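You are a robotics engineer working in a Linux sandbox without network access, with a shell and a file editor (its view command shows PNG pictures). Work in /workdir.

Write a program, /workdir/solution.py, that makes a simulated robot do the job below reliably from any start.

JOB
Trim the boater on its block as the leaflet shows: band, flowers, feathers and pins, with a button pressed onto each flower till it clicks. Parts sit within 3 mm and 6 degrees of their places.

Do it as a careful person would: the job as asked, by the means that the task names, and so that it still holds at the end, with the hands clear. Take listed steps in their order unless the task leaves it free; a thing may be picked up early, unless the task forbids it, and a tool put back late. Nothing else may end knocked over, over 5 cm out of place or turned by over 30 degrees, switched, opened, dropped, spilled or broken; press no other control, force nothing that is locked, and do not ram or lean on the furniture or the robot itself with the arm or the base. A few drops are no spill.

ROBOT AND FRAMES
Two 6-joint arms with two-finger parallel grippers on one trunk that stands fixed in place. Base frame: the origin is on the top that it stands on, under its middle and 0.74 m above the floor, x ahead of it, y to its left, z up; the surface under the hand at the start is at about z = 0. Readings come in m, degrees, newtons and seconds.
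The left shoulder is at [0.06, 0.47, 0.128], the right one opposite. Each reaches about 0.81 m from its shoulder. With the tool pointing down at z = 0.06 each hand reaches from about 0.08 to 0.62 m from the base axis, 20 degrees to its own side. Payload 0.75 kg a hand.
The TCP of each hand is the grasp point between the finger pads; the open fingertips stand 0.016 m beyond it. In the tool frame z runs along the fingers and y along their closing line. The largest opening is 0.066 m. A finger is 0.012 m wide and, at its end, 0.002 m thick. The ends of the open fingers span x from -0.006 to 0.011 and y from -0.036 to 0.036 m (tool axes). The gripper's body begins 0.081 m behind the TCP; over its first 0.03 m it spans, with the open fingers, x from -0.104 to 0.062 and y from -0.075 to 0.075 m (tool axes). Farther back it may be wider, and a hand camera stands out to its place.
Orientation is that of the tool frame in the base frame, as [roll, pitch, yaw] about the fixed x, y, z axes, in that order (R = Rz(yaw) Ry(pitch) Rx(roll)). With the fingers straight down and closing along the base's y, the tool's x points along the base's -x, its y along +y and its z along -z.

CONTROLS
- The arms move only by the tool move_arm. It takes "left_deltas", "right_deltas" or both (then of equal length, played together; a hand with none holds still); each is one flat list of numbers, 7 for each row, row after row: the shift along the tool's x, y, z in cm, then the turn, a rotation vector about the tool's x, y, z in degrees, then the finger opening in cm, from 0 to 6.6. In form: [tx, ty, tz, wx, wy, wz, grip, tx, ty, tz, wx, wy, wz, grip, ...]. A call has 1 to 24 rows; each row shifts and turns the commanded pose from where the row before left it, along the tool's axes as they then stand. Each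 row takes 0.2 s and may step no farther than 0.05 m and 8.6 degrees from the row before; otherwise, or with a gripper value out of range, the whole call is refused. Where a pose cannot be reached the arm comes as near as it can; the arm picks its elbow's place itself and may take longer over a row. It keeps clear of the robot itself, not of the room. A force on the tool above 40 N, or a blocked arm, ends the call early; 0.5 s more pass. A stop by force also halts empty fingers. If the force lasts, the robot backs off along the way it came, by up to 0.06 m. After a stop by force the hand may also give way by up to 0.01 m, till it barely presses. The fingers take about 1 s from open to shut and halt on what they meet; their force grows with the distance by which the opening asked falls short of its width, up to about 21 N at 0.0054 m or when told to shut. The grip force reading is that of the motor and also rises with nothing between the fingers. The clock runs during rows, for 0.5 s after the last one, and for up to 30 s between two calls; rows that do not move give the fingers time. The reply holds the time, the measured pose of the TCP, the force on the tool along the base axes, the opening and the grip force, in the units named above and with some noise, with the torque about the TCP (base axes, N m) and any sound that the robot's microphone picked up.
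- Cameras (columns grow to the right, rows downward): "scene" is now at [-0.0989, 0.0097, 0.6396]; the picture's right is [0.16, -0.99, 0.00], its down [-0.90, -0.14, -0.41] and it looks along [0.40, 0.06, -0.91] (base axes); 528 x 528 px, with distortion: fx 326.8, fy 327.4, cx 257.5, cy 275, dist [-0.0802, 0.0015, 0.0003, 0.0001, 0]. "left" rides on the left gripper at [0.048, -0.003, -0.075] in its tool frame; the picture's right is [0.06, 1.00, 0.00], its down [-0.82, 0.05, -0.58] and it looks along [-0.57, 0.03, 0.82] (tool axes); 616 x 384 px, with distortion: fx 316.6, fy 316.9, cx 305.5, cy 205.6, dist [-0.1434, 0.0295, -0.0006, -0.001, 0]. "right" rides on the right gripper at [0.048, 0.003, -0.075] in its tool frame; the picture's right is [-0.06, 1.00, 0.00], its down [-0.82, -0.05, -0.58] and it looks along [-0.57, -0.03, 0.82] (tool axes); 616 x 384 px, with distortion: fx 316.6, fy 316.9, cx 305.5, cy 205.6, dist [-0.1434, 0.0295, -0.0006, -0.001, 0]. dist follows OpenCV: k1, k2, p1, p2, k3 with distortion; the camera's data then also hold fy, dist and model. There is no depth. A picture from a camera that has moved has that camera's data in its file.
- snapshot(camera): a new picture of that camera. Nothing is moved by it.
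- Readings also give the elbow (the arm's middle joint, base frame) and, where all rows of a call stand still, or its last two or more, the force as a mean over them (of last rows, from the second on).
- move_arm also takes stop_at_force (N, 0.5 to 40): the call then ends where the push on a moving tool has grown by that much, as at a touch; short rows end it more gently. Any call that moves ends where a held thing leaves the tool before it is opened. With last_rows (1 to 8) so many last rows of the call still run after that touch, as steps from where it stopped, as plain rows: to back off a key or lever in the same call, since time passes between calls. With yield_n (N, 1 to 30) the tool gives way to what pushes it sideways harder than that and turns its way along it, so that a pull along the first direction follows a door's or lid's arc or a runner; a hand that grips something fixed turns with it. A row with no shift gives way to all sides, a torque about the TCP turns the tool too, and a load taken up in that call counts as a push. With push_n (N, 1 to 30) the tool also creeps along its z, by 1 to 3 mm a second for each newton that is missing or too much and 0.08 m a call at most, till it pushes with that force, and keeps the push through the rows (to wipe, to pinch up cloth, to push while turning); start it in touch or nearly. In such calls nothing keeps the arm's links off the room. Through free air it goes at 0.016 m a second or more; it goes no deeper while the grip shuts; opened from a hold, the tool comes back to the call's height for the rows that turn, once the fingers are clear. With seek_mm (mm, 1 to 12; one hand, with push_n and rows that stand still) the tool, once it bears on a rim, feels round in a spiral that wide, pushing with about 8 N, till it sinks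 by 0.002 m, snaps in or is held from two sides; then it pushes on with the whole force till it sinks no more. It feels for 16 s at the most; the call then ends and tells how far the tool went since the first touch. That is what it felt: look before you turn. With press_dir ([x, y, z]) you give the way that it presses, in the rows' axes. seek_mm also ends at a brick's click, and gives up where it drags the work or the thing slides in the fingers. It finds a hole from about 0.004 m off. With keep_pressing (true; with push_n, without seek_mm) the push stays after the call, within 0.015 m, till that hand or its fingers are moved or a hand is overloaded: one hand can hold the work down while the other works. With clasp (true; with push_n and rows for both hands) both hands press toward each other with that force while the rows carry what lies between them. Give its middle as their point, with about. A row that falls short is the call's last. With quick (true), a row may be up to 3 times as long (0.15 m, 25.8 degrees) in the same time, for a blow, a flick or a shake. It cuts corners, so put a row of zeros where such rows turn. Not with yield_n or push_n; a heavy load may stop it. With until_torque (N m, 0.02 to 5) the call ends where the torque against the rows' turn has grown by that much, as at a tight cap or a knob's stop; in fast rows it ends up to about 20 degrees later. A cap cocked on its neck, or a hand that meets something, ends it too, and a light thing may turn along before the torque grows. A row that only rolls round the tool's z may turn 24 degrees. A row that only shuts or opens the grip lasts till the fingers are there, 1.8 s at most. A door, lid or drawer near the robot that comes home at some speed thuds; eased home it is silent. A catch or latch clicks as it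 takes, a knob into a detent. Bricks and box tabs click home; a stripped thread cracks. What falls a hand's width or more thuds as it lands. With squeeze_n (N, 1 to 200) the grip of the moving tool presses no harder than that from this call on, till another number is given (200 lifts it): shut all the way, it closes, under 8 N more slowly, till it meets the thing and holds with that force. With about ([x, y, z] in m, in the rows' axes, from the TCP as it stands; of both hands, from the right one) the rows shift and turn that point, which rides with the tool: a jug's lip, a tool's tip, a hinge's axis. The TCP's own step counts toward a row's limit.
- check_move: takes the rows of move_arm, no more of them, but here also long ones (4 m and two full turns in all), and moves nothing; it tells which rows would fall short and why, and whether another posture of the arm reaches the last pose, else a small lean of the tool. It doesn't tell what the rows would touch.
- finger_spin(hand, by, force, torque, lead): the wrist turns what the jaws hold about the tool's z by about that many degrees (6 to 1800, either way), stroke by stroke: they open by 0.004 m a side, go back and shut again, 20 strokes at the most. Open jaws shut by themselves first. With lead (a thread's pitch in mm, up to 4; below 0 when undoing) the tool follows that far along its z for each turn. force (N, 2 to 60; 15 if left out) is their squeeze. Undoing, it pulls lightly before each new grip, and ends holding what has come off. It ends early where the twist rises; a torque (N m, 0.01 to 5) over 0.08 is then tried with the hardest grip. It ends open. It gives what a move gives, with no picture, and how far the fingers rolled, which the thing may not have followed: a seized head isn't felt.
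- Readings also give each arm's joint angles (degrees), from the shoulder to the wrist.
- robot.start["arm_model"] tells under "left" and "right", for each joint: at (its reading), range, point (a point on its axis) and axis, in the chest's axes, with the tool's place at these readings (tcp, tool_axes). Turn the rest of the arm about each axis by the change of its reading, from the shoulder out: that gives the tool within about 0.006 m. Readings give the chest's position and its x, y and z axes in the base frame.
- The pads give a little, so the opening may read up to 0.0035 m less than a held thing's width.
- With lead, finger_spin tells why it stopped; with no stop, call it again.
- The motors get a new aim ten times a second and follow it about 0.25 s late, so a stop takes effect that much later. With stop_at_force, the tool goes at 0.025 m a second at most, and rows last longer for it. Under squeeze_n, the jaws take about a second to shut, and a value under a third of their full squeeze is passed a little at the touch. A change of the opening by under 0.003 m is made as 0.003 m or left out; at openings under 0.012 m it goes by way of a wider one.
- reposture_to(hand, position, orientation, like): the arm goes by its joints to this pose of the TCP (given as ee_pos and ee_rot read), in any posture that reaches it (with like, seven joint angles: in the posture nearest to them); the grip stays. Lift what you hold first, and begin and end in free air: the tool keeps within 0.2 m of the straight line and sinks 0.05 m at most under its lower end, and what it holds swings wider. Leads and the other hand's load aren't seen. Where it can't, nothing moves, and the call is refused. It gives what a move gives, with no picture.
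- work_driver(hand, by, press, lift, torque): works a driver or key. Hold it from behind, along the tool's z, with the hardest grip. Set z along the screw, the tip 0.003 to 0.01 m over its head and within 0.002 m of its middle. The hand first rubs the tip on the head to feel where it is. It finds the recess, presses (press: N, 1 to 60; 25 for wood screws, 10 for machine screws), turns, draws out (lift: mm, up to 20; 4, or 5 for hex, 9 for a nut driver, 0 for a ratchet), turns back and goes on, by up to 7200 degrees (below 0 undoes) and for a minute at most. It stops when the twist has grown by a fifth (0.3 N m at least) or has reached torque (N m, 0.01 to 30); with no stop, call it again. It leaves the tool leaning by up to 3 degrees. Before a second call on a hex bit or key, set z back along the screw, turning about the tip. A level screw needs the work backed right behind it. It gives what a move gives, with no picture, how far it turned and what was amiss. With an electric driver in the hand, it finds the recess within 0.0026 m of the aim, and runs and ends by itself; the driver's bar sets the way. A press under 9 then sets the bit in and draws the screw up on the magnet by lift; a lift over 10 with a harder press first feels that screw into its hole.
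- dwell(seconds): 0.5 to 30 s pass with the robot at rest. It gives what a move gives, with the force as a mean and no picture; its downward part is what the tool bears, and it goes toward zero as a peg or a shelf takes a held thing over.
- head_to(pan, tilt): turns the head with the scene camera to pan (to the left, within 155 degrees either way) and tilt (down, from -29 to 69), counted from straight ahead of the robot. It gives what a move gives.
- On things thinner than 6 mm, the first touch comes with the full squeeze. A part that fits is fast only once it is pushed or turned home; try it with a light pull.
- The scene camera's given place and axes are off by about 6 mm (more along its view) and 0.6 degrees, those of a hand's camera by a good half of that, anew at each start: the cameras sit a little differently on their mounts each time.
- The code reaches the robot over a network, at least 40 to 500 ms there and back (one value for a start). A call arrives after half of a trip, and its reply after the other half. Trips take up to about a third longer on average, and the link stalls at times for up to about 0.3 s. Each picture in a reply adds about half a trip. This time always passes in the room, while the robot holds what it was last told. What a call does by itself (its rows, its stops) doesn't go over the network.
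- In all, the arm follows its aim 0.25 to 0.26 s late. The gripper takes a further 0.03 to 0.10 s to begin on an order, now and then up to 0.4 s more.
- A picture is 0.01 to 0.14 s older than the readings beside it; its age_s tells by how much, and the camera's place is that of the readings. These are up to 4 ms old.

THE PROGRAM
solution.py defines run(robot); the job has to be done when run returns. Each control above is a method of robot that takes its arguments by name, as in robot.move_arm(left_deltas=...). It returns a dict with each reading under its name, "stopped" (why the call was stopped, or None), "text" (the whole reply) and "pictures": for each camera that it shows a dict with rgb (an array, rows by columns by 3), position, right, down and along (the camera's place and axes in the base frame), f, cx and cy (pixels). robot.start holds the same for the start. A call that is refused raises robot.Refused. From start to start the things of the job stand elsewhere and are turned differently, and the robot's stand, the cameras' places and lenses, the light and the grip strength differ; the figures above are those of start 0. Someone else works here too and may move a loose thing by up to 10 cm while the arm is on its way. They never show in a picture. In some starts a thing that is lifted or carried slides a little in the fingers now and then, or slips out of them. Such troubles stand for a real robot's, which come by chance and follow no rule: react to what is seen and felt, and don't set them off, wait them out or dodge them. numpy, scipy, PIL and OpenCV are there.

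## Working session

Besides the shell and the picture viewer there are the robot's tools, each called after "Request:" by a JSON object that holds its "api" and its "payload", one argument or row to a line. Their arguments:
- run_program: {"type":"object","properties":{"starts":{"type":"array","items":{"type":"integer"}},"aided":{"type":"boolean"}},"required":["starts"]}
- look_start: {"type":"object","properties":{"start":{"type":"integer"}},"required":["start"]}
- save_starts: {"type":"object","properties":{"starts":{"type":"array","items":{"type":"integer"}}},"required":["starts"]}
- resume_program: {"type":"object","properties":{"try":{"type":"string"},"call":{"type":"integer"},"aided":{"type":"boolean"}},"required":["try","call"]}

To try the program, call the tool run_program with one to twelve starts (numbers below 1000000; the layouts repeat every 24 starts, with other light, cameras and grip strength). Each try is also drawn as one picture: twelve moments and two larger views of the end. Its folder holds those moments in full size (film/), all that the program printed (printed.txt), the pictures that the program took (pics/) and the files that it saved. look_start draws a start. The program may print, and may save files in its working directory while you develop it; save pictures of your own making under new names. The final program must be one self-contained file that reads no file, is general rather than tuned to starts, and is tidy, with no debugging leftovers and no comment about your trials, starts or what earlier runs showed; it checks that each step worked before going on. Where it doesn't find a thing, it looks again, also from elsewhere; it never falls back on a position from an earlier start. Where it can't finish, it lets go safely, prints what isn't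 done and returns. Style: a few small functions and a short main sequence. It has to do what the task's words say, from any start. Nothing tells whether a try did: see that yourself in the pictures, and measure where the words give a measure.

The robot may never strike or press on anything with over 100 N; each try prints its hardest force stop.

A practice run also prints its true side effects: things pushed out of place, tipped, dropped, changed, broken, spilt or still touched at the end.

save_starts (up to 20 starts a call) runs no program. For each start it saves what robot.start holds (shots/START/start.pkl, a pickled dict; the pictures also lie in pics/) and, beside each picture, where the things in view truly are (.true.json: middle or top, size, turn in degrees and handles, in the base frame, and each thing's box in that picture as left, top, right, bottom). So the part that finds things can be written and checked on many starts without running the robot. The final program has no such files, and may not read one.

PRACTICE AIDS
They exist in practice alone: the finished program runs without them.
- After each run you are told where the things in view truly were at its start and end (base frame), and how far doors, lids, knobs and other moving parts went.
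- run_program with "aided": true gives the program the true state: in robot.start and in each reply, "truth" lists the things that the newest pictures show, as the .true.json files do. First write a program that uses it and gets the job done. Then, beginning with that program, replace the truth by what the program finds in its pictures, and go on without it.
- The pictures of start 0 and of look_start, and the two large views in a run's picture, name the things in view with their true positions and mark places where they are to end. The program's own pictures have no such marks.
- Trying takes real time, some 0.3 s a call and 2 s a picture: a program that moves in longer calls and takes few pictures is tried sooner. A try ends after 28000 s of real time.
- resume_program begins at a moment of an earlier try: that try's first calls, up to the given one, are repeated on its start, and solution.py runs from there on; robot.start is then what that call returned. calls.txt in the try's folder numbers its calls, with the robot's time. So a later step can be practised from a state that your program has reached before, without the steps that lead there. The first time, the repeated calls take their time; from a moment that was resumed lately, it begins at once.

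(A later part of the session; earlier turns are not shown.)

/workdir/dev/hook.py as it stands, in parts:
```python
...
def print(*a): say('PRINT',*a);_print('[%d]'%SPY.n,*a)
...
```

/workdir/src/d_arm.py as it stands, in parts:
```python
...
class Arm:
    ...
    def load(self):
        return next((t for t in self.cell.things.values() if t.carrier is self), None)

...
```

```bash
cd /workdir && cat src/h_work.py
```

```text
# ---------------------------------------------------------------- looking

IN_HAND = np.array([1.5, 0.5, 1.5, 2, 4, 2])      # spread of a part's pose about the pads
SLIDE = np.array([5, 0.5, 5, 2, 10, 2])           # what it may slide on the way
NUDGE = (0.7, 0.7, 0.1, 0.1, 0.1, 1)              # what a touch may move the hat and its band
SIGHT = PADS @ turn('y', -28)                     # its z is the camera's line of sight to the pads
ILLUSION = np.array([0, 0, 4, 5, 5, 0])           # what that camera may mistake about a slim part


def survey(cell, view):
    """Search a view for whatever is not located. The head's view renews all that lies on the table."""
    search, hat, holder = Survey(cell, view), cell['hat'], cell['holder']
    loose = [t for t in cell.things.values() if isinstance(t, Part) and t.kind.search and not t.carrier]
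    if view.camera is None:
        for thing in loose + [holder]:
            thing.forget()
        if not hat.located() or cell.see(view, hat) < 0.5:
            hat.forget()
    for thing, find in ((hat, search.hat), (holder, search.holder)):
        if not thing.located():
            find(thing)
    if hat.located():
        for easel in [t for t in cell.things.values() if t.shape is EASEL and cell.room is None]:
            search.easel(easel)
        for part in loose:
            if not part.located():
                part.kind.search(search, part)
        if view.camera is None:
            cell.room = search.room()


def all_views(cell):
    """Views of the table: from the head, then from the hands, round the hat and farther out."""
    for pan in (0, 35, -35, 0):
        yield cell.snapshot(pan)
    for radius, tilt in ((130, 30), (280, 0)) if cell['hat'].located() else ():
        for angle in (180, 240, 290, 340, 120, 70, 20):
            point = place(cell['hat'].pose() @ turn('z', angle) @ shift(radius))
            try:
                yield view_from(cell.arms, point, 260, angle + 180, tilt)
            except Trouble:
                continue


def find(thing):
    for view in all_views(thing.cell):
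        survey(thing.cell, view)
        if thing.located():
            thing.seen = True
            return
    raise Trouble(f'the {thing.name} is not to be seen')


def calibrate(arm):
    """Learn an arm's errors from its camera's views of its own fingertips and of the hat."""
    cell, hat, side = arm.cell, arm.cell['hat'], SIDE[arm.side]
    for yaw, tilt, distance in ((-50, 15, 300), (10, 10, 270), (-100, 30, 250)):
        view = view_from([arm], place(hat.pose()) + (0, 0, 35), distance, yaw * side, tilt)
        covers, view.covers = view.covers, []
        fit(cell.belief, view, finger_shape(arm.width), arm.pose, 0.6)
        view.covers = covers
        cell.see(view, hat, 0.6)


def see_hat(view, part):
    """Find the hat by its brim and bare pegs, then by the other parts on it, the plainest first."""
    cell, hat = part.cell, part.cell['hat']
    hat.shape = hat_shape(peg for colour, peg in PEGS.items() if cell[f'{colour} flower'].carrier is not hat)
    marks = [t for t in cell.things.values() if t.carrier is hat and t is not part and t.kind.period]
    marks.sort(key=lambda t: (t is cell['band'], norm(view.project([place(t.pose())]) - view.size * (0.5, 0.3))))
    return max(cell.see(view, thing, 0.55) for thing in [hat] + marks)


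def take_bearings(arm, part):
    """A picture, in which the hat and the other parts on it are found; say how well they showed."""
    view = arm.snapshot()
    return view, see_hat(view, part)


def glance(arm, part, least=0.45):
    """Refine the belief with a picture of a part; say if it showed."""
    return arm.cell.see(take_bearings(arm, part)[0], part, least) >= least


def check_hold(arm, part):
    """See how a part sits in the fingers, as it may have slid; say if the hat showed too."""
    if not holds(arm, part.grip):
        raise Trouble(f'the {part.name} has slipped')
    if part.kind.tip and not part.grip.sets:
        return False
    belief, (view, bearings) = part.belief, take_bearings(arm, part)
    view.pose = lambda: arm.pose() @ SIGHT @ from_step(belief['illusion']) @ inv(SIGHT) @ arm.mount()

    def refit(sigma, keep, least):
        belief.fade('illusion', ILLUSION * part.slim)
        before = belief.mean.copy(), belief.cov.copy()
        belief.fade(part.name, part.spread(sigma), keep)
        share = arm.cell.see(view, part, least)
        if share < least:
            belief.mean, belief.cov = before
        return share

    share = refit(IN_HAND, 0.7, 0.7)
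    clearly = max(0.6, share + 0.15)
    if share < 0.7 and part.grip.sets and refit(SLIDE, 0, clearly) >= clearly:
        part.put(part.local(), part.spread(IN_HAND), arm, PADS)
        refit(IN_HAND, 1, 0.45)
    elif 0.45 <= share < 0.7:
        refit(IN_HAND, 0.7, 0.45)
    return bearings > 0.4


def first_look(arm, part):
    """Make sure of a part, and of what stands close by it, before reaching for it."""
    cell, view = arm.cell, arm.snapshot()
    see_hat(view, part)
    if part.carrier is cell['holder']:
        cell.see(view, part.carrier, 0.55)
    if part.carrier:
        share = cell.see(view, part)
    else:
        yaws = {360: (-12, -6, 0, 6, 12), 60: (0, 20, 40), 0: (0,)}[part.kind.period]
        share = cell.match(view, part, part.pose() @ turn('z', yaws), standing(5, 20 / len(yaws)))
    if share < 0.5:
        raise Gone(part)
    for other in cell.things.values():
        if isinstance(other, Part) and other is not part and other.located() and not other.carrier:
            if norm(place(other.pose() - part.pose())) < 90:
                cell.see(view, other, 0.6)


def at_rest(view, part, least):
    """Find a part near where it was let go; say if it showed. A feather may lean to its curved side,
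    and a flower may have spun."""
    T, seat, shares = part.spot if part.carrier is part.seat else part.local(), part.carrier, []
    guesses = (T @ turn('x', (0, -4.3)) if part.kind is KINDS['feather'] else
               T @ turn('z', range(0, 60, 12)) if part.kind is KINDS['flower'] else [T])
    for guess in guesses:
        part.rest(guess, seat)
        shares.append(part.cell.see(view, part, 2))
    part.rest(guesses[np.argmax(shares)], seat)
    return part.cell.see(view, part, least) >= least


def inspect(part):
    """Have a close look at a part that was last seen near its place, from one side after another."""
    cell = part.cell
    inward = np.degrees(np.arctan2(*place(cell['hat'].pose() - part.pose())[1::-1]))
    yaw, distance = (-40, 270) if part is cell['band'] else (inward / 4, 190)
    nudged(cell)
    for aside in (0, 50, -50):
        view = view_from(cell.arms, place(part.pose()), distance, yaw + aside, 30)
        see_hat(view, part)
        part.seen = at_rest(view, part, 0.6)
        if part.seen:
            return
    raise Gone(part)


class Gone(Trouble):
    """A part is not where it was believed to be."""

    def __init__(self, part):
        super().__init__(f'the {part.name} is not where it was')
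        part.cell.doubts.append(place(part.pose()))
        (part.carrier if part.carrier is part.cell['holder'] else part).forget()


# ---------------------------------------------------------------- handling

def holds(arm, grip):
    return 0.45 * grip.width < arm.width + 1 < grip.width + 5


def back_off(arm, way=STANDOFF):
    arm.line(arm.pose() @ shift(0, 0, -10), 4, rest=0, push=0)
    arm.line(arm.pose() @ shift(0, 0, 10 - way), 15)


def close_on(arm, part, grip, tool, pose=None):
    """From the standoff, bring the fingers round a part, or round another pose of it, and shut them."""
    def target(back=0):
        return (pose or part.pose)() @ tool @ shift(0, 0, -back)

    arm.line(target(24), 12)
    if not glance(arm, part, 0.35) and not pose:
        back_off(arm)
        raise Gone(part)
    there = arm.descend(target(), within=0.8, along=target()[:3, 2]) < 4
    if there:
        arm.grip(0, squeeze_n=grip.squeeze)
    if not (there and holds(arm, grip)):
        arm.grip(grip.opening)
        back_off(arm)
        raise Trouble(f'the fingers missed the {part.name}')
    held = inv(arm.pose()) @ target() @ inv(grip.tool)
    held[1, 3] -= (held @ grip.tool @ PADS)[1, 3]
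    part.grip, part.fumbled = grip, False
    part.put(held, part.spread(IN_HAND), arm, PADS)


def pick(part):
    rest, seen = onward(part, ways_to_set(part)), None
    for _ in range(3):
        _, arm, grip, tool = choose_grip(part, rest)
        standoff = part.pose() @ tool @ shift(0, 0, -STANDOFF)
        if arm is seen and norm(to_step(inv(arm.pose()) @ standoff)) < 25:
            break
        arm.other().park()
        arm.opening = grip.opening
        arm.travel(standoff)
        first_look(arm, part)
        seen = arm
    arm.opening, seated = grip.opening, part.carrier
    close_on(arm, part, grip, tool)
    if seated:
        arm.line(shift(0, 0, part.kind.entry + 5) @ arm.pose(), 4, push=0)
        arm.line(shift(0, 0, 30) @ arm.pose())
    else:
        back_off(arm)
    check_hold(arm, part)


def lower(arm, part, goal, entry, drop):
    """Bring a held part to `drop` above goal(); it slips into something for the last `entry` millimetres.
    A shaft that lands on the rim is tried nearer and farther, which is what the camera judges worst."""
    def tool(height, farther=0):
        T = shift(0, 0, height) @ goal() @ inv(part.local())
        sight = (T @ SIGHT)[:2, 2]
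        return shift(*farther * sight / norm(sight)) @ T

    def reach(height, within, stride=6):
        tip = apply(part.local(), [(0, 0, part.kind.tip)])[0]
        arrived = arm.descend(tool(height, farther), tip, within, 2 if height > drop else 1.2, stride) < 4
        if height < entry:
            nudged(part.cell)
        look(height)
        return arrived

    def look(height):
        if not check_hold(arm, part) and height > entry > 0:
            find(part.cell['hat'])
            raise Trouble('the hat was not where it was believed')

    arm.other().park()
    arm.travel(tool(entry + 35))
    nudged(part.cell)
    look(entry + 35)
    stages = [height for height in (22, 8) if drop + 3 < height < entry - 10] + [drop]
    for farther in (0, 0, 2.2, -2.2) if part.kind.tip else (0, 0):
        reach(entry + 11, 2, 12)
        if reach(entry + 4, 0.5) and all(reach(height, 1.2) for height in stages):
            off = place(part.pose() - goal())
            if off[2] < drop + 3.5 and (norm(off[:2]) < 2.5 or part.kind.tip):
                return
        arm.line(shift(0, 0, max(tool(entry + 18)[2, 3] - arm.pose()[2, 3], 5)) @ arm.pose(), 4, push=0)
        check_hold(arm, part)
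    part.fumbled = not part.kind.tip
    raise Trouble(f'the {part.name} does not go home')


def nudged(cell):
    for name in ('hat', 'band'):
        cell.belief.loosen(name, NUDGE)


def let_go(arm, part, T, seat):
    """Ease the fingers off a part that should now come to the pose T on its seat, and check it."""
    arm.grip(0, squeeze_n=2)
    arm.grip(min(part.grip.opening, arm.width + 12))
    part.rest(T, seat)
    part.settings, part.seen = part.settings + (seat is part.seat), False
    nudged(part.cell)
    back_off(arm, 60)
    part.seen = at_rest(take_bearings(arm, part)[0], part, 0.5)


def straighten(part):
    """Line up a part that is twisted or leans in its place, by a pinch where it should be."""
    _, arm, grip, tool = cheapest(ways_to_hold(part, part.goal(), 1, part.cell.arms, part.kind.rights),
                                  f'straighten the {part.name}')
    arm.other().park()
    arm.opening = grip.opening
    arm.travel(part.goal() @ tool @ shift(0, 0, -STANDOFF))
    glance(arm, part)
    close_on(arm, part, grip, tool, part.goal)
    if grip.sets:
        arm.line(shift(0, 0, 2) @ arm.pose(), 2, push=0)
        check_hold(arm, part)
        arm.descend(part.goal() @ inv(part.local()), place(part.local()), 0.5, 1.5)
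    let_go(arm, part, part.spot, part.seat)


def hand_over(giver, part):
    giver.other().park()
    _, taker, grip, meeting = choose_meeting(giver, part)
    giver.travel(meeting @ inv(part.local()))
    check_hold(giver, part)
    taker.opening = grip.opening
    taker.travel(part.pose() @ grip.tool @ shift(0, 0, -STANDOFF))
    if not glance(taker, part):
        part.belief.loosen(part.name, SLIDE)
        if not glance(taker, part):
            raise Trouble(f'the {taker.side} hand does not see the {part.name}')
    close_on(taker, part, grip, grip.tool)
    giver.grip(giver.width + 20)
    back_off(giver)


def set_down(arm, part):
    spot = choose_relay(arm, part)
    lower(arm, part, lambda: spot, 0, 1.5)
    let_go(arm, part, spot, None)


def deliver(part):
    """Put a held part in its place, or pass it on toward a better grip."""
    arm, settings = part.holder(), ways_to_set(part)
    way, least = next((way, least) for way, least in zip(settings, onward(part, settings))
                      if way.arm is arm and way.grip is part.grip)
    if way.cost <= min(least + 2, HOPELESS) and not part.fumbled:
        spot = part.spot @ way.tool @ inv(part.grip.tool)
        lower(arm, part, lambda: part.seat.pose() @ spot, part.kind.entry, part.kind.drop)
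        let_go(arm, part, spot, part.seat)
    elif part.kind.tip:
        hand_over(arm, part)
    else:
        set_down(arm, part)


def press(button):
    """Bear down on a button with the shut fingertips, harder and harder, till it clicks."""
    cell, choices = button.cell, []
    tips = shift(3, 0, 16)
    tilts = np.repeat((0, 12, 24), 12)
    tools = np.array([hand_pose((0, 0, BUTTON_TOP), 30 * k, tilt) @ inv(tips) for k, tilt in enumerate(tilts)])
    for arm in cell.arms:
        poses = np.array([shift(0, 0, height) @ button.goal() @ tools for height in (0, 40)])
        costs = strain(arm, poses, 0, cell.bodies(*cell.arms, button)).max(0) + tilts / 8
        choices.append(Choice(costs.min(), arm, None, tools[costs.argmin()]))
    _, arm, _, tool = cheapest(choices, f'press the {button.name}')
    arm.other().park()
    arm.opening = 0
    arm.travel(shift(0, 0, 30) @ button.goal() @ tool)
    arm.grip(0, squeeze_n=200)
    glance(arm, button)
    arm.descend(shift(0, 0, 3) @ button.goal() @ tool, place(tips))
    start, clicks = arm.aim(button.goal() @ tool), cell.clicks
    for force in range(10, 46, 5):
        arm.follow([start], push=force)
        if cell.clicks > clicks:
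            break
    arm.line(shift(0, 0, 40) @ arm.pose(), 5, push=0)
    nudged(cell)
    if cell.clicks == clicks:
        raise Trouble(f'the {button.name} did not click')


# ---------------------------------------------------------------- the job

def recover(part):
    """After a trouble: note if a part was lost, trust it no more unseen, and get the hands clear."""
    arm = part.holder()
    if arm:
        arm.grip(0, squeeze_n=part.grip.squeeze)
    if arm and not holds(arm, part.grip):
        if norm(place(part.pose() - part.goal())) < 70:
            part.rest(part.spot, part.seat)
        else:
            part.forget()
    elif part.located() and not part.carrier:
        part.cell.doubts += [place(part.pose())] * (part.troubles > 1)
        part.forget()
    part.seen = part.carrier is part.cell['holder']
    for arm in part.cell.arms:
        if arm.pose()[2, 3] < 130:
            arm.line(shift(0, 0, 40) @ arm.pose(), 5, push=0)


def next_step(part, clicked):
    """What brings a part nearer to being attached, or None if it is."""
    if not part.cell['hat'].located():
        return lambda part: find(part.cell['hat'])
    if part.holder():
        return deliver
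    if clicked:
        return None
    if not part.located():
        return find
    if not part.seen:
        return inspect
    if not part.sits():
        return straighten if part.kind.rights and part.sits(10, 45) else pick
    return press if part.kind is KINDS['button'] else None


def attach(part):
    """Bring a part to its place from wherever it is; say whether that worked."""
    clicks, failed = part.cell.clicks, False
    part.seen &= not part.settings
    for _ in range(40):
        try:
            if failed:
                recover(part)
            step, failed = next_step(part, part.kind is KINDS['button'] and part.cell.clicks > clicks), False
            if step is None:
                return True
            step(part)
        except (Trouble, part.cell.robot.Refused) as trouble:
            print(f'{trouble}; trying again')
            part.troubles, failed = part.troubles + 1, True
            if part.troubles > 7:
                break
    return False


def withdraw(arm):
    """Leave what a hand still holds on the table, and get the hand clear."""
    with suppress(Trouble, arm.cell.robot.Refused):
        if arm.load():
            set_down(arm, arm.load())
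    with suppress(Trouble, arm.cell.robot.Refused):
        arm.opening = arm.opening if arm.load() else 66
        arm.park()


def run(robot):
    cell = Cell(robot)
    parts = leaflet(cell)
    try:
        find(cell['hat'])
        for arm in cell.arms[::-1]:
            calibrate(arm)
        survey(cell, cell.snapshot())
        while parts and attach(parts[0]):
            parts.pop(0)
    except (Trouble, robot.Refused) as trouble:
        print(trouble)
    for arm in cell.arms:
        withdraw(arm)
    print('Not done: ' + ', '.join(dict.fromkeys(part.name for part in parts)) if parts else 'The boater is trimmed.')
```

```bash
cd /workdir && cat dev/hook.py && cat dev/mk.sh dev/sub.py dev/lg.sh && ls dev && ls | head -50
```

```text
# ======== development hooks
import pickle, os, sys, time as _time, traceback
np.set_printoptions(precision=1, suppress=True, linewidth=200)
LOG=[];SHOTS=[];SPY=None;CELL=None
def say(*a): LOG.append('[%d] '%SPY.n+' '.join(str(x) for x in a))
_print=print
def print(*a): say('PRINT',*a);_print('[%d]'%SPY.n,*a)
class Spy:
    def __init__(s, robot): s.r=robot; s.start=robot.start; s.Refused=robot.Refused; s.log=[]; s.n=0; s.hat=None; s.truth=robot.start.get('truth'); s.last=robot.start
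    def __getattr__(s, name):
        f=getattr(s.r,name)
        def call(**kw):
            out=f(**kw); s.n+=1
            if out.get('truth'):
                s.truth=out['truth'];s.hat=([t for t in s.truth if 'boater' in t['name']] or [s.hat])[0]
                if s.hat and s.hat not in s.truth: s.truth=s.truth+[s.hat]
            if 'time' in out: s.last=out
            s.log.append((s.n,name,kw,{k:v for k,v in out.items() if k not in ('pictures','text')}))
            extra=[l for l in out['text'].split('\n') if not l.startswith(('time','left','right','chest','head','taken','truth','stops so far'))]+[k+': '+str(v) for k,v in out.items() if 'out of reach' in k]
            if out.get('stopped') or (extra and name!='check_move' and name!='snapshot'): say('  !!',name,(out.get('stopped') or '')[:90] or ' | '.join(extra)[:200])
            return out
        return call
def true(t):
    key={'hat':'boater'}.get(t.name,t.name.replace(' flower',' felt') if t.name.endswith('flower') else t.name if 'feather' in t.name else t.name.split()[-1])
    c=[x for x in SPY.truth or [] if (key in x['name'] if key!='pin' else 'hat pin' in x['name'])]
    if t.located(): c.sort(key=lambda x:norm(np.array(x['centre'])*1e3-place(t.pose())))
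    return (np.array(c[0]['centre'])*1e3,c[0]['yaw'],c[0]['tilt']) if c else ()
def where(t):
    if not t.located(): return t.name+' ?'
    T=t.pose();return '%s %s yaw %.1f tilt %.1f'%(t.name,place(T),heading(T),np.degrees(np.arccos(min(T[2,2],1))))+(' TRUE %s %s %s'%true(t) if true(t) else '')
def shot(v):
    SHOTS.append(dict(n=SPY.n,side=v.camera.side if v.camera else 'scene',fits=[],cam=v.pose(),covers=v.covers,focus=v.focus,middle=v.middle,dist=v.dist,jpg=cv2.imencode('.jpg',v.rgb.astype(np.uint8),[1,97,cv2.IMWRITE_JPEG_SAMPLING_FACTOR,cv2.IMWRITE_JPEG_SAMPLING_FACTOR_444])[1]));v.shot=SHOTS[-1];return v
def wrap_(owner,name,after):
    f=getattr(owner,name) if owner else globals().get(name)
    if f is None: return
    def g(*a,**k):
        out=f(*a,**k);after(out,*a,**k);return out
    setattr(owner,name,g) if owner else globals().__setitem__(name,g)
wrap_(Arm,'snapshot',lambda v,*a:shot(v));wrap_(Cell,'head_view',lambda v,*a:shot(v))
def _cell(out,c,r):
    global CELL;CELL=c
wrap_(Cell,'__init__',_cell)
_fit=fit
def fit(belief,view,shape,pose,least=0.5,hidden=None):
    T0=inv(view.pose())@pose(); s=_fit(belief,view,shape,pose,least,hidden)
    if hasattr(view,'shot') and least<2:
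        view.shot['fits'].append(dict(shape=[tuple(l) for l in shape],before=T0,after=inv(view.pose())@pose(),share=s,least=least,world=pose())); view.shot['cam']=view.pose()
    return s
def fits():
    return ' '.join('%.2f(%.1f)'%(f['share'],norm(place(f['after']-f['before']))) for f in SHOTS[-1]['fits'])
gi=lambda p,g:[k for k,x in enumerate(p.kind.grips) if x is g][0]
wrap_(None,'survey',lambda o,c,v:say('survey',*[t.name.split()[0][:3]+t.name.split()[-1][0]+('(%d,%d)'%tuple(t.pose()[:2,3]) if t.located() else '?') for t in c.things.values() if not t.carrier]))
wrap_(None,'calibrate',lambda o,a:say('calibrated',a.side,[' '.join('%.2f'%f['share'] for f in s['fits']) for s in SHOTS[-3:]],a.belief[a.side]))
wrap_(None,'glance',lambda o,a,p,*r:say('   glance',a.side[0],fits(),where(p)))
wrap_(None,'check_hold',lambda o,a,p:say('   hold',a.side[0],fits(),where(p),'| in hand',to_step(p.grip.tool@p.local()),'w%.1f'%a.width))
wrap_(None,'at_rest',lambda o,v,p,l:say('   rest',fits(),where(p),'off',to_step(inv(p.goal())@p.pose()) if p.carrier else ''))
wrap_(None,'inspect',lambda o,p:say(' inspected',p.name,p.sits()))
wrap_(None,'straighten',lambda o,p:say(' straightened',p.name,p.sits()))
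wrap_(None,'first_look',lambda o,a,p:say('   first',a.side[0],fits(),where(p)))
wrap_(None,'choose_grip',lambda o,p,r:say('GRIP',p.name,o.arm.side,gi(p,o.grip),'%.1f'%o.cost))
wrap_(None,'choose_meeting',lambda o,a,p:say(' meeting',gi(p,o.grip),'%.1f'%o.cost,place(o.tool),heading(o.tool)))
wrap_(None,'choose_relay',lambda o,a,p:say(' relay',place(o)))
wrap_(None,'close_on',lambda o,a,p,*r:say(' closed %.1f'%a.width,to_step(p.grip.tool@p.local())))
wrap_(Arm,'descend',lambda o,a,T,*r,**k:say('   descend left %.1f'%o,to_step(inv(T)@a.pose()),SPY.last[a.side+'_wrist_force']))
wrap_(None,'let_go',lambda o,a,p,*r:say(' let go','hat',*true(CELL['hat']),'band',*true(CELL['band'])))
wrap_(None,'press',lambda o,p:say(' pressed'))
def judge():
    hat=true(CELL['hat'])
    if not hat: return
    H=shift(*hat[0][:2])@turn('z',hat[1]+90);out=['hat yaw %d'%(hat[1]+90)]
    MID={'band':(3.5,0,13),'flower':(0,0,5.5),'button':(0,0,7),'pin':(0,0,10.3),'feather':(0,2.7,41.5)}
    for p in CELL.things.values():
        if isinstance(p,Part) and p.grip and true(p):
            G=H@(p.spot if p.seat is CELL['hat'] else CELL['band'].spot@p.spot);c,yaw,tilt=true(p)
            d=c-apply(G,[MID[p.name.split()[-1]]])[0];y=wrap(yaw-heading(G),p.kind.period) if p.kind.period else 0
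            out.append('%s%s %.0f,%.0f,%.0f y%.0f t%d%s'%(p.name[0],p.name.split()[-1][:2],*d,y,tilt,' BAD' if norm(d)>3 or np.hypot(y,tilt)>6 else ''))
    print(' | '.join(out))
_run=run
def run(robot):
    global SPY;SPY=spy=Spy(robot);t0=_time.process_time()
    try:
        _run(spy)
        if spy.truth: CELL.snapshot();judge()
    except Exception: print(traceback.format_exc()[-1200:])
    print('calls',spy.n,'pictures',len(SHOTS),'time',spy.last['time'],'cpu %.0f'%(_time.process_time()-t0),'MB',__import__('resource').getrusage(0).ru_maxrss//1024)
    pickle.dump(dict(log=spy.log,shots=SHOTS,start={k:v for k,v in robot.start.items() if k!='pictures'}),open('dump.pk','wb'));open('log.txt','w').write('\n'.join(LOG)+'\n')
#!/bin/bash
# development build; "final" leaves the hooks out
cd /workdir
python3 - "$@" <<'P'
import glob,sys
text='\n\n\n'.join(open(f).read().strip('\n') for f in sorted(glob.glob('src/[a-z]_*.py')))+'\n'
for extra in sys.argv[1:]:
    if extra!='final': text+='\n'+open(extra).read()
if 'final' not in sys.argv: text+=open('dev/hook.py').read()
open('solution.py','w').write(text)
P
def sub(f,*pairs):
    f='/workdir/'+(f if '/' in f else 'src/'+f+'.py');s=open(f).read()
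    for a,b in zip(pairs[::2],pairs[1::2]):
        assert s.count(a)==1,(f,a,s.count(a));s=s.replace(a,b)
    open(f,'w').write(s)
def between(f,a,b,new):
    f='/workdir/'+(f if '/' in f else 'src/'+f+'.py');s=open(f).read();assert s.count(a)==1,a;i=s.index(a);j=s.index(b,i) if b else len(s)
    open(f,'w').write(s[:i]+new+s[j:])
#!/bin/bash
# run from to [width]
awk -F'[][]' -v a=$2 -v b=$3 '$2>=a&&$2<=b' /workdir/runs/$1/log.txt | sed -E 's/ 0\.[0-4][0-9]\(0\.0\)/ ./g; s/ +/ /g; s/\[ /[/g; s/flower.s //' | cut -c1-${4:-190}
ba1.py
ba2.pkl
ba2.py
base0.py
c1.py
c2.py
c3.py
data.py
e1.py
e2.py
e3.py
e4.py
e5.py
edge.py
f1.py
f2.py
f3.py
f4.py
f5.py
f6.py
f7.py
fing.py
hook.py
k1.py
k2.py
k3.py
kfit.py
kfit2.py
kin.py
kq.py
lg.sh
lib.py
m1.py
m2.py
mk.sh
mont.py
p1.py
p2.py
p3.py
p4.py
plot.py
probe.pk
s1.py
s10.py
s11.py
s12.py
s13.py
s2.py
s3.py
s4.py
s5.py
s6.py
s7.py
s8.py
s9.py
sub.py
t1.py
t10.py
t11.py
t12.py
t13.py
t14.py
t2.py
t3.py
t4.py
t5.py
t6.py
t7.py
t8.py
t9.py
v.py
x0.py
x1.py
x2.py
dev
pics
runs
shots
solution.py
src
start0
```

```bash
cd /workdir && for r in runs/030_*; do echo $r; grep "hat yaw" $r/printed.txt | cut -c1-420; done; dev/lg.sh 030_start115 0 110 200 | grep -v descend | tail -32
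```

```text
runs/030_start100
[807] hat yaw 1 | bba -0,-1,0 y0 t0 | rfl -1,-0,0 y0 t0 | yfl -2,-1,0 y-3 t0 | pfl -1,-1,0 y0 t0 | bfl 0,-1,0 y1 t0 | rbu -1,-0,0 y0 t0 | ybu -1,-1,0 y0 t0 | pbu -1,-0,0 y0 t0 | bbu 0,-1,0 y0 t0 | fpi -0,1,-0 y0 t0 | spi -0,0,-0 y0 t0 | gfe 0,-0,0 y0 t0 | pfe 0,-0,0 y-1 t0
runs/030_start108
[676] hat yaw 1 | bba -0,-1,0 y0 t0 | rfl 0,1,0 y-1 t0 | yfl -1,0,0 y-1 t0 | pfl -1,1,0 y1 t0 | bfl -1,0,0 y0 t0 | rbu 0,1,0 y0 t0 | ybu -1,0,0 y0 t0 | pbu -1,1,0 y0 t0 | bbu -1,0,0 y0 t0 | fpi -0,-1,-0 y0 t0 | spi -0,-1,-0 y0 t0 | gfe 0,-0,0 y0 t0 | pfe 0,-0,0 y0 t0
runs/030_start110
[857] hat yaw 1 | bba -0,-2,0 y0 t0 | rfl 0,1,0 y-1 t0 | yfl 0,0,0 y1 t0 | pfl -1,-0,0 y-1 t0 | bfl 0,-1,0 y-1 t0 | rbu 1,1,0 y0 t0 | ybu 0,0,0 y0 t0 | pbu 0,1,0 y0 t0 | bbu 0,0,0 y0 t0 | fpi -0,-1,-0 y0 t0 | spi 1,-2,-0 y0 t0 | gfe 0,-0,0 y0 t0 | pfe -1,-2,0 y1 t0
runs/030_start111
[614] hat yaw 0 | bba -1,-2,0 y0 t0 | rfl -0,1,0 y1 t0 | yfl -0,-0,0 y-2 t0 | pfl -1,0,0 y-9 t0 BAD | bfl -21,14,2 y12 t171 BAD | rbu -0,1,0 y0 t0 | ybu -0,-0,0 y0 t0
runs/030_start112
[763] hat yaw 2 | bba -0,-1,0 y0 t0 | rfl -1,-0,0 y0 t0 | yfl -0,-2,0 y1 t0 | pfl 0,-1,0 y0 t0 | bfl 0,-2,0 y0 t0 | rbu -0,-0,0 y0 t0 | ybu -0,-1,0 y0 t0 | pbu 0,-1,0 y0 t0 | bbu 0,-2,0 y0 t0 | fpi -2,-1,-0 y0 t0 | spi -1,-1,-0 y0 t0 | gfe -0,-0,0 y0 t0 | pfe -0,-0,0 y-2 t0
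runs/030_start113
[903] hat yaw 0 | bba 1,0,0 y1 t0 | rfl -0,-0,0 y0 t0 | yfl -0,-0,0 y0 t0 | pfl 1,-1,0 y0 t0 | bfl 2,-1,0 y0 t0 | rbu -0,1,0 y0 t0 | ybu -0,-0,0 y0 t0 | pbu 1,-1,0 y0 t0
runs/030_start114
[759] hat yaw 0 | bba 0,-2,0 y0 t0 | rfl -1,-0,0 y0 t0 | yfl -1,-0,0 y0 t0 | pfl -0,0,0 y1 t0 | bfl -0,-1,0 y-1 t0 | rbu -0,1,0 y0 t0 | ybu -0,-0,0 y0 t0 | pbu -0,0,0 y0 t0 | bbu -0,-1,0 y0 t0 | fpi 1,-1,-0 y0 t0 | spi 1,0,-0 y0 t0 | gfe 0,-1,0 y-3 t0 | pfe 0,-1,0 y-1 t0
runs/030_start115
[810] hat yaw 3 | bba -0,-3,0 y0 t0 | rfl 0,-0,0 y-1 t0 | yfl -1,-0,0 y0 t0 | pfl -0,0,0 y1 t0 | bfl -1,-1,0 y0 t0 | rbu 0,1,0 y0 t0 | ybu 0,1,0 y0 t0 | pbu -0,0,0 y0 t0 | bbu -1,-1,0 y0 t0 | fpi 1,-2,-0 y0 t0 | spi 1,-2,-0 y0 t0 | gfe -1,-1,0 y0 t2 | pfe -2,-3,0 y-1 t0 BAD
runs/030_start116
[708] hat yaw 1 | bba -0,-2,0 y0 t0 | rfl 0,1,0 y-1 t0 | yfl -1,1,0 y0 t0 | pfl -1,1,0 y-1 t0 | bfl 0,-1,0 y0 t0 | rbu 0,1,0 y0 t0 | ybu 0,1,0 y0 t0 | pbu 0,1,0 y0 t0 | bbu 0,0,0 y0 t0 | fpi 1,-1,-0 y0 t0 | spi 1,-2,-0 y0 t0 | gfe -1,-1,0 y-2 t0 | pfe -1,-1,0 y-1 t0
runs/030_start58
[559] hat yaw 2 | bba -0,0,5 y0 t2 BAD | rfl -11,-8,-2 y15 t2 BAD | yfl 2,-67,6 y3 t2 BAD | pfl -3,70,8 y9 t2 BAD | bfl -1,0,4 y2 t2 BAD
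[4] survey hath(348,18) holh(437,310) eas0(498,-652) eas1(494,-162) eas2(680,309) banb(279,396) redf(50,-116) yelf(436,-133) pinf(-62,485) bluf(287,-176) redb(438,-285) yelb(197,14) pinb(396,-235) blu
[11] calibrated right ['0.95 0.93', '0.97 1.00', '0.93 0.99'] [0.1 0.2 0.1 -1.2 0.2 -0.6 5.4 0.6 -1.1 -2.1 2.1 -0.7 -0.3 -0. -0.3]
[18] calibrated left ['0.97 0.94', '1.00 1.00', '1.00 0.99'] [0.4 -0.1 0.1 -0.8 1.7 1.6 11.3 -2. -0.6 -3.6 2.7 -3.8 -0.1 0.4 0.4]
[20] survey hath(347,18) holh(436,311) eas0(498,-651) eas1(494,-161) eas2(680,309) banb(278,397) redf(49,-116) yelf(436,-132) pinf(107,-252) bluf(286,-175) redb(438,-284) yelb(197,14) pinb(395,-234) b
[20] GRIP band left 2 5.2
[22] first l . 0.99(1.4) band [279.2 397. -0. ] yaw -70.2 tilt 0.1 TRUE [275. 395. 13.] -70.0 0
[22] GRIP band left 2 5.6
[24] glance l . 0.97(0.4) band [279. 397.1 -0. ] yaw -70.2 tilt 0.1 TRUE [275. 395. 13.] -70.0 0
[29] closed 47.9 [1.4 0.3 0.8 0.4 -0.5 0.2]
[32] hold l . 0.95(0.2) band [282.7 400.1 71.4] yaw -69.9 tilt 1.0 TRUE [279. 398. 84.] -70.0 1 | in hand [1.3 0.2 0.7 0.3 -0.4 0.1] w47.9
[36] hold l 1.00(0.4) 0.98(0.2) band [348.8 19.6 121.8] yaw -89.7 tilt 0.4 TRUE [343. 17. 136.] -90.0 0 | in hand [1.3 0.2 0.5 0.3 -0.2 0.1] w47.9
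[40] hold l 1.00(0.1) 0.97(0.2) band [347.2 19.2 100.3] yaw -89.9 tilt 0.2 TRUE [342. 17. 114.] -90.0 0 | in hand [1.2 0.2 0.5 0.3 -0.2 0. ] w47.9
[44] hold l 0.99(0.3) 0.97(0.2) band [347.8 18.8 92.5] yaw -89.9 tilt 0.2 TRUE [342. 16. 106.] -90.0 0 | in hand [1.2 0.2 0.4 0.3 -0.2 0. ] w47.9
[54] hold l 0.99(0.2) 0.99(0.9) band [347.2 19.3 47.8] yaw -90.0 tilt 0.7 TRUE [342. 17. 62.] -90.0 0 | in hand [1.3 0.1 -0.4 0.3 0.2 0. ] w47.9
[58] hold l 1.00(0.1) 0.95(0.4) band [347.1 19.4 33.8] yaw -90.1 tilt 0.6 TRUE [342. 17. 48.] -90.0 0 | in hand [1.2 0.1 -0.5 0.2 0.2 0. ] w47.9
[61] hold l 1.00(0.3) 0.97(3.9) band [346.9 16.9 32.1] yaw -90.5 tilt 1.8 TRUE [341. 15. 46.] -90.0 2 | in hand [2.5 -0.7 3.6 0.8 -2. -0.5] w48.2
[63] hold l 1.00(0.3) 0.96(1.4) band [346.3 18.5 106.5] yaw -90.6 tilt 1.6 TRUE [341. 17. 120.] -91.0 2 | in hand [2.5 -0.6 4.1 0.9 -2.2 -0.5] w48.2
[66] hold l 0.99(0.1) 0.97(1.0) band [348.1 19.4 100.8] yaw -87.8 tilt 1.8 TRUE [343. 17. 115.] -88.0 2 | in hand [2.5 -0.7 4. 0.8 -2.2 -0.5] w48.2
[74] hold l 1.00(0.2) 0.94(0.9) band [346.6 18.7 90.8] yaw -87.7 tilt 1.8 TRUE [341. 17. 105.] -88.0 2 | in hand [2.4 -0.7 3.9 0.8 -2.1 -0.5] w48.2
[84] hold l 0.99(0.3) 0.98(0.5) band [347.3 19.1 46. ] yaw -87.8 tilt 1.3 TRUE [342. 17. 61.] -88.0 2 | in hand [2.6 -0.7 3. 0.8 -1.7 -0.5] w48.2
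[88] hold l 1.00(0.1) 0.96(0.7) band [347.8 18.6 32.8] yaw -87.3 tilt 1.4 TRUE [343. 17. 47.] -87.0 2 | in hand [2.5 -0.7 2.9 0.8 -1.6 -0.5] w48.2
[91] hold l 1.00(0.3) 0.98(0.9) band [347.3 19.2 27.3] yaw -87.6 tilt 1.6 TRUE [342. 17. 42.] -87.0 2 | in hand [2.4 -0.8 3. 0.7 -1.6 -0.6] w48.2
[96] rest 1.00(0.4) 0.96(1.0) band [346.5 19.1 24.3] yaw -87.8 tilt 0.2 TRUE [341. 17. 38.] -88.0 0 off [0. -0.7 -0.7 -0.1 0.2 -0.2]
[96] let go hat [342. 20. 55.] -88.0 0 band [341. 17. 38.] -88.0 0
[96] GRIP red flower right 0 8.2
[101] first r 0.93(1.6) . 0.86(1.3) red flower [50.9 -115.9 0.1] yaw 46.3 tilt 0.0 TRUE [45. -115. 6.] 106.0 0
[101] GRIP red flower right 0 7.5
[103] glance r . . 0.81(1.3) red flower [50.9 -115.7 0.2] yaw 46.1 tilt 0.1 TRUE [45. -115. 6.] 106.0 0
[108] closed 42.2 [-0.4 0.1 1. 0.6 0.1 0.2]
```

```bash
cd /workdir && dev/lg.sh 030_start115 340 810 210 | grep -E "rest|inspected|straight|!!|PRINT|let go|pressed" | cut -c1-200; dev/lg.sh 030_start115 368 385 200
```

```text
[369] rest 1.00(0.3) 0.94(0.2) 0.86(0.2) . . 1.00(0.3) 0.97(0.8) red button [283.2 104.7 36.1] yaw 2.2 tilt 0.4 TRUE [277. 106. 45.] 66.0 0 off [-0.5 -0.5 -0.3 0. -0. 0. ]
[369] let go hat [342. 20. 55.] -88.0 0 band [342. 16. 38.] -88.0 0
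[378] !! move_arm stopped in row 3 (left hand): the force on the tool passed its limit at 40 N (the readings
[378] PRINT the left arm was stopped: stopped in row 3 (left hand): the force on the tool passed its limit at 40 N (the readings are from after the stop); the commanded pose is now the measured one; t
[381] rest 0.98(0.5) 0.80(0.4) 0.80(0.2) . 0.81(0.6) 0.81(0.4) yellow flower [249.9 49.5 24.6] yaw 33.7 tilt 1.2 TRUE [244. 50. 31.] -28.0 0 off [-0.3 0.1 0.1 -0.7 -1.4 1.5]
[381] inspected yellow flower True
[418] rest 0.98(0.1) 0.94(0.2) 0.96(0.1) 0.90(0.1) 0.82(0.1) 0.98(0.6) 0.97(0.5) yellow button [251.3 50. 36.5] yaw 2.4 tilt 0.4 TRUE [245. 50. 45.] -54.0 0 off [0.4 0.3 0.1 0. -0. 0. ]
[418] let go hat [342. 20. 55.] -88.0 0 band [342. 16. 38.] -88.0 0
[429] !! move_arm heard: snap
[430] pressed
[432] rest 1.00(0.5) 0.99(0.2) 0.75(0.1) 0.77(0.0) 0.89(0.7) 0.89(0.4) pink flower [253.2 -19.1 24.5] yaw 33.0 tilt 1.2 TRUE [248. -19. 31.] 93.0 0 off [-0.1 0.1 0.4 -1.1 -1.1 0.6]
[432] inspected pink flower True
[498] rest 0.95(0.6) 0.87(0.4) 0.80(0.3) 0.94(0.2) 0.82(0.0) 1.00(0.5) 0.91(1.8) pink button [255.5 -19.7 36.3] yaw 2.8 tilt 0.6 TRUE [252. -20. 47.] 31.0 39 off [1.7 -0.1 -0.2 0. -0. 0. ]
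[498] let go hat [342. 20. 55.] -87.0 0 band [342. 16. 38.] -87.0 0
[517] !! move_arm heard: snap
[518] pressed
[523] rest 1.00(0.9) 0.85(0.4) 0.69(0.1) 0.78(0.1) 0.92(1.4) 0.99(0.3) blue flower [290.9 -72.6 24. ] yaw 33.0 tilt 0.3 TRUE [285. -72. 31.] 33.0 0 off [-0.2 -0. 0.2 -0.5 -0.5 0.4]
[523] inspected blue flower True
[557] rest 1.00(0.4) 0.96(0.2) 0.80(0.2) . . 0.90(0.8) 1.00(0.8) blue button [291.8 -71.7 36.2] yaw 3.1 tilt 0.4 TRUE [286. -72. 45.] -90.0 0 off [0.1 0.8 0.1 0. -0. -0. ]
[557] let go hat [342. 20. 55.] -87.0 0 band [342. 16. 38.] -87.0 0
[570] !! move_arm heard: snap
[571] pressed
[576] rest 1.00(0.7) 0.90(0.9) 0.89(0.5) 0.91(0.8) 0.83(0.0) 0.87(1.2) band [348. 19.1 22.8] yaw -87.4 tilt 0.3 TRUE [342. 16. 38.] -87.0 0 off [0.4 0.3 -1.1 0.2 -0.2 -0. ]
[576] inspected band True
[611] rest 0.99(0.3) 0.95(0.1) . . . 0.77(0.4) 0.91(0.7) first pin [362.9 115. 49.7] yaw -87.7 tilt 1.0 TRUE [357. 116. 61.] -115.0 0 off [0.5 0.5 0. 0.7 -0.7 0.2]
[611] let go hat [342. 20. 55.] -87.0 0 band [342. 16. 38.] -88.0 0
[647] rest 0.99(0.4) 0.95(0.2) 0.95(0.0) . . . 0.91(1.3) second pin [324.1 112.6 49.7] yaw -86.3 tilt 2.4 TRUE [318. 114. 61.] -87.0 0 off [0.8 0.2 -0.2 0.5 -1.9 1.3]
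[647] let go hat [342. 20. 55.] -87.0 0 band [342. 16. 38.] -88.0 0
[703] rest 0.98(0.9) 0.86(0.8) . 0.71(0.2) 0.92(0.5) 0.82(0.6) 0.86(0.2) green feather [332. -73.8 49.8] yaw 3.9 tilt 3.3 TRUE [325. -69. 93.] 4.0 5 off [0.2 0.1 0.2 -3.2 -0.8 1.8]
[703] let go hat [342. 20. 55.] -87.0 0 band [342. 16. 38.] -88.0 0
[721] rest 0.93(0.4) . . . . . 0.77(2.6) green feather [333.2 -77.4 50. ] yaw 2.6 tilt 0.5 TRUE [327. -75. 93.] 2.0 0 off [-0.2 -1.5 0.1 0.5 0.3 0. ]
[721] let go hat [342. 20. 55.] -87.0 0 band [342. 14. 38.] -88.0 0
[721] straightened green feather True
[777] rest 0.93(0.3) . . . 0.85(0.1) 0.85(0.9) 0.88(1.4) purple feather [371.3 -76.3 49.6] yaw 1.2 tilt 1.1 TRUE [364. -74. 93.] 2.0 0 off [-0.9 0.4 -0.2 -0.9 -0.1 -2.2]
[777] let go hat [342. 20. 55.] -87.0 0 band [342. 14. 38.] -87.0 0
[782] rest 1.00(0.7) 0.90(2.0) . 0.94(0.4) 0.89(0.2) 0.75(1.0) 0.91(0.8) first pin [362.3 113.4 49.8] yaw -87.9 tilt 3.9 TRUE [357. 114. 61.] -115.0 0 off [-0.3 -0.6 0.3 -3.6 1.1 -0.6]
[782] inspected first pin True
[784] rest 1.00(0.5) 0.89(0.2) 0.94(0.6) 0.93(0.4) 0.90(0.0) 0.82(0.3) 0.95(0.7) second pin [324.2 111.4 49.9] yaw -87.2 tilt 3.0 TRUE [319. 113. 61.] -87.0 0 off [-0.3 -0.5 0.2 -2.7 0.2 -0.2]
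[784] inspected second pin True
[786] rest 1.00(0.7) 0.92(0.3) . . . . 0.89(2.4) green feather [332.6 -77.2 49.2] yaw -1.0 tilt 4.0 TRUE [327. -75. 93.] 2.0 0 off [-0. 1.1 -0.5 1. 3.6 -3.2]
[786] inspected green feather False
[803] rest 1.00(1.5) . . . . . 0.85(4.4) green feather [329.3 -76.7 49.7] yaw 3.8 tilt 0.9 TRUE [327. -74. 93.] 3.0 2 off [-0.8 -0.8 -0.3 -0.6 0. 2.8]
[803] let go hat [342. 20. 55.] -87.0 0 band [342. 14. 38.] -87.0 0
[803] straightened green feather True
[805] rest 0.98(1.8) 0.95(1.6) . . . . 0.86(3.0) purple feather [367.5 -77.1 50.4] yaw 1.0 tilt 0.2 TRUE [364. -74. 93.] 2.0 0 off [-0.4 -0.5 0.2 0.3 -0.3 0.7]
[805] inspected purple feather True
[809] PRINT The boater is trimmed.
[810] PRINT hat yaw 3 | bba -0,-3,0 y0 t0 | rfl 0,-0,0 y-1 t0 | yfl -1,-0,0 y0 t0 | pfl -0,0,0 y1 t0 | bfl -1,-1,0 y0 t0 | rbu 0,1,0 y0 t0 | ybu 0,1,0 y0 t0 | pbu -0,0,0 y0 t0 | bbu -1,-1,0 y0 t0 | fp
[810] PRINT calls 810 pictures 167 time 1618.1 cpu 142 MB 255
[369] rest 1.00(0.3) 0.94(0.2) 0.86(0.2) . . 1.00(0.3) 0.97(0.8) red button [283.2 104.7 36.1] yaw 2.2 tilt 0.4 TRUE [277. 106. 45.] 66.0 0 off [-0.5 -0.5 -0.3 0. -0. 0. ]
[369] let go hat [342. 20. 55.] -88.0 0 band [342. 16. 38.] -88.0 0
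[372] glance l 1.00(0.1) 0.94(0.2) 0.86(0.3) . . 0.94(0.1) 1.00(0.1) red button [283.3 104.7 36.1] yaw 2.2 tilt 0.4 TRUE [277. 106. 45.] 66.0 0
[377] descend left 0.3 [-0. -0.4 -0.3 0.6 -0.1 0.4] [2.4, -3.6, 1.6]
[378] !! move_arm stopped in row 3 (left hand): the force on the tool passed its limit at 40 N (the readings
[378] PRINT the left arm was stopped: stopped in row 3 (left hand): the force on the tool passed its limit at 40 N (the readings are from after the stop); the commanded pose is now the measured one; t
[381] rest 0.98(0.5) 0.80(0.4) 0.80(0.2) . 0.81(0.6) 0.81(0.4) yellow flower [249.9 49.5 24.6] yaw 33.7 tilt 1.2 TRUE [244. 50. 31.] -28.0 0 off [-0.3 0.1 0.1 -0.7 -1.4 1.5]
[381] inspected yellow flower True
[381] GRIP yellow button left 0 3.0
[383] first l 1.00(0.4) 0.86(0.5) 0.84(0.2) . . 0.80(0.1) 1.00(1.0) yellow button [198.4 15.1 0. ] yaw 5.1 tilt 0.0 TRUE [193. 15. 7.] -53.0 0
[383] GRIP yellow button left 0 2.8
[385] glance l 0.86(0.7) 0.91(0.5) 0.94(0.1) . . 0.83(0.1) 1.00(0.1) yellow button [198.4 14.9 -0. ] yaw 1.6 tilt 0.0 TRUE [193. 15. 7.] -53.0 0
```

```bash
cd /workdir && python3 - <<'P'
import pickle,numpy as np
d=pickle.load(open('runs/030_start115/dump.pk','rb'))
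for n,name,kw,out in d['log']:
    if 376<=n<=380 or 427<=n<=430:
        print(n,name,{k:(np.round(v,2).reshape(-1,7).tolist() if 'deltas' in k else v) for k,v in kw.items()} if n in(378,428,429) else '',{k:v for k,v in out.items() if k in('time','left_ee_pos','left_wrist_force','right_ee_pos','right_wrist_force','heard','stopped')})
P
grep -h "passed its limit" runs/0[23]*/log.txt | grep '!!' | wc -l; grep -c "passed its limit" runs/0[23][0-9]*/log.txt | grep -v ":0"
```

```text
376 move_arm  {'stopped': None, 'time': 746.0, 'left_ee_pos': [0.2775, 0.0983, 0.0714], 'left_wrist_force': [-0.1, 1.1, 2.8], 'right_ee_pos': [0.1903, -0.489, 0.2627], 'right_wrist_force': [0.0, -0.8, 0.2]}
377 move_arm  {'stopped': None, 'time': 747.5, 'left_ee_pos': [0.2763, 0.0977, 0.0711], 'left_wrist_force': [2.4, -3.6, 1.6], 'right_ee_pos': [0.1903, -0.489, 0.2627], 'right_wrist_force': [-0.8, -0.2, -0.4]}
378 move_arm {'left_deltas': [[0.57, 0.09, 1.47, -0.86, 1.78, -0.35, 0.0], [0.0, -0.0, 0.0, -0.0, 0.0, 0.0, 0.0], [-0.0, 0.0, 0.0, -0.0, 0.0, 0.0, 0.0]]} {'stopped': 'stopped in row 3 (left hand): the force on the tool passed its limit at 40 N (the readings are from after the stop); the commanded pose is now the measured one', 'time': 749.3, 'left_ee_pos': [0.2782, 0.1006, 0.0662], 'left_wrist_force': [-0.5, 0.6, 0.2], 'right_ee_pos': [0.1903, -0.489, 0.2627], 'right_wrist_force': [0.2, 0.1, 1.1], 'heard': 'snap'}
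379 move_arm  {'stopped': None, 'time': 752.1, 'left_ee_pos': [0.2775, 0.1011, 0.1029], 'left_wrist_force': [0.9, -0.6, -5.1], 'right_ee_pos': [0.1903, -0.489, 0.2627], 'right_wrist_force': [0.8, 0.0, -0.1]}
380 move_arm  {'stopped': None, 'time': 755.6, 'left_ee_pos': [0.1728, 0.0658, 0.1069], 'left_wrist_force': [0.3, -8.9, -1.2], 'right_ee_pos': [0.1903, -0.489, 0.2627], 'right_wrist_force': [0.7, -0.4, 0.2]}
427 move_arm  {'stopped': None, 'time': 835.6, 'left_ee_pos': [0.244, 0.0452, 0.0671], 'left_wrist_force': [-2.2, 2.2, 15.9], 'right_ee_pos': [0.1903, -0.489, 0.2628], 'right_wrist_force': [-0.4, 0.4, 0.7]}
428 move_arm {'left_deltas': [[0.0, 0.07, 0.52, -0.69, 0.13, 0.08, 0.0], [-0.0, 0.0, 0.0, -0.0, 0.0, 0.0, 0.0], [0.0, 0.0, 0.0, -0.0, 0.0, 0.0, 0.0]]} {'stopped': None, 'time': 837.0, 'left_ee_pos': [0.244, 0.0456, 0.0668], 'left_wrist_force': [-4.0, 6.2, 18.9], 'right_ee_pos': [0.1903, -0.489, 0.2628], 'right_wrist_force': [1.0, 0.5, 0.5]}
429 move_arm {'left_deltas': [[0.01, 0.05, 0.38, -0.41, 0.1, 0.07, 0.0], [0.0, -0.0, 0.0, -0.0, 0.0, -0.0, 0.0], [0.0, -0.0, 0.0, -0.0, 0.0, -0.0, 0.0]]} {'stopped': None, 'time': 838.4, 'left_ee_pos': [0.2435, 0.0453, 0.066], 'left_wrist_force': [-0.9, -0.5, 25.2], 'right_ee_pos': [0.1903, -0.489, 0.2628], 'right_wrist_force': [-0.5, 0.1, -0.5], 'heard': 'snap'}
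430 move_arm  {'stopped': None, 'time': 841.5, 'left_ee_pos': [0.2433, 0.0455, 0.1043], 'left_wrist_force': [-0.1, -2.5, -5.1], 'right_ee_pos': [0.1903, -0.489, 0.2628], 'right_wrist_force': [-0.2, -0.7, -0.8]}
9
runs/020_start49/log.txt:2
runs/020_start57/log.txt:2
runs/026_start59/log.txt:10
runs/027_start61/log.txt:2
runs/030_start115/log.txt:2
```

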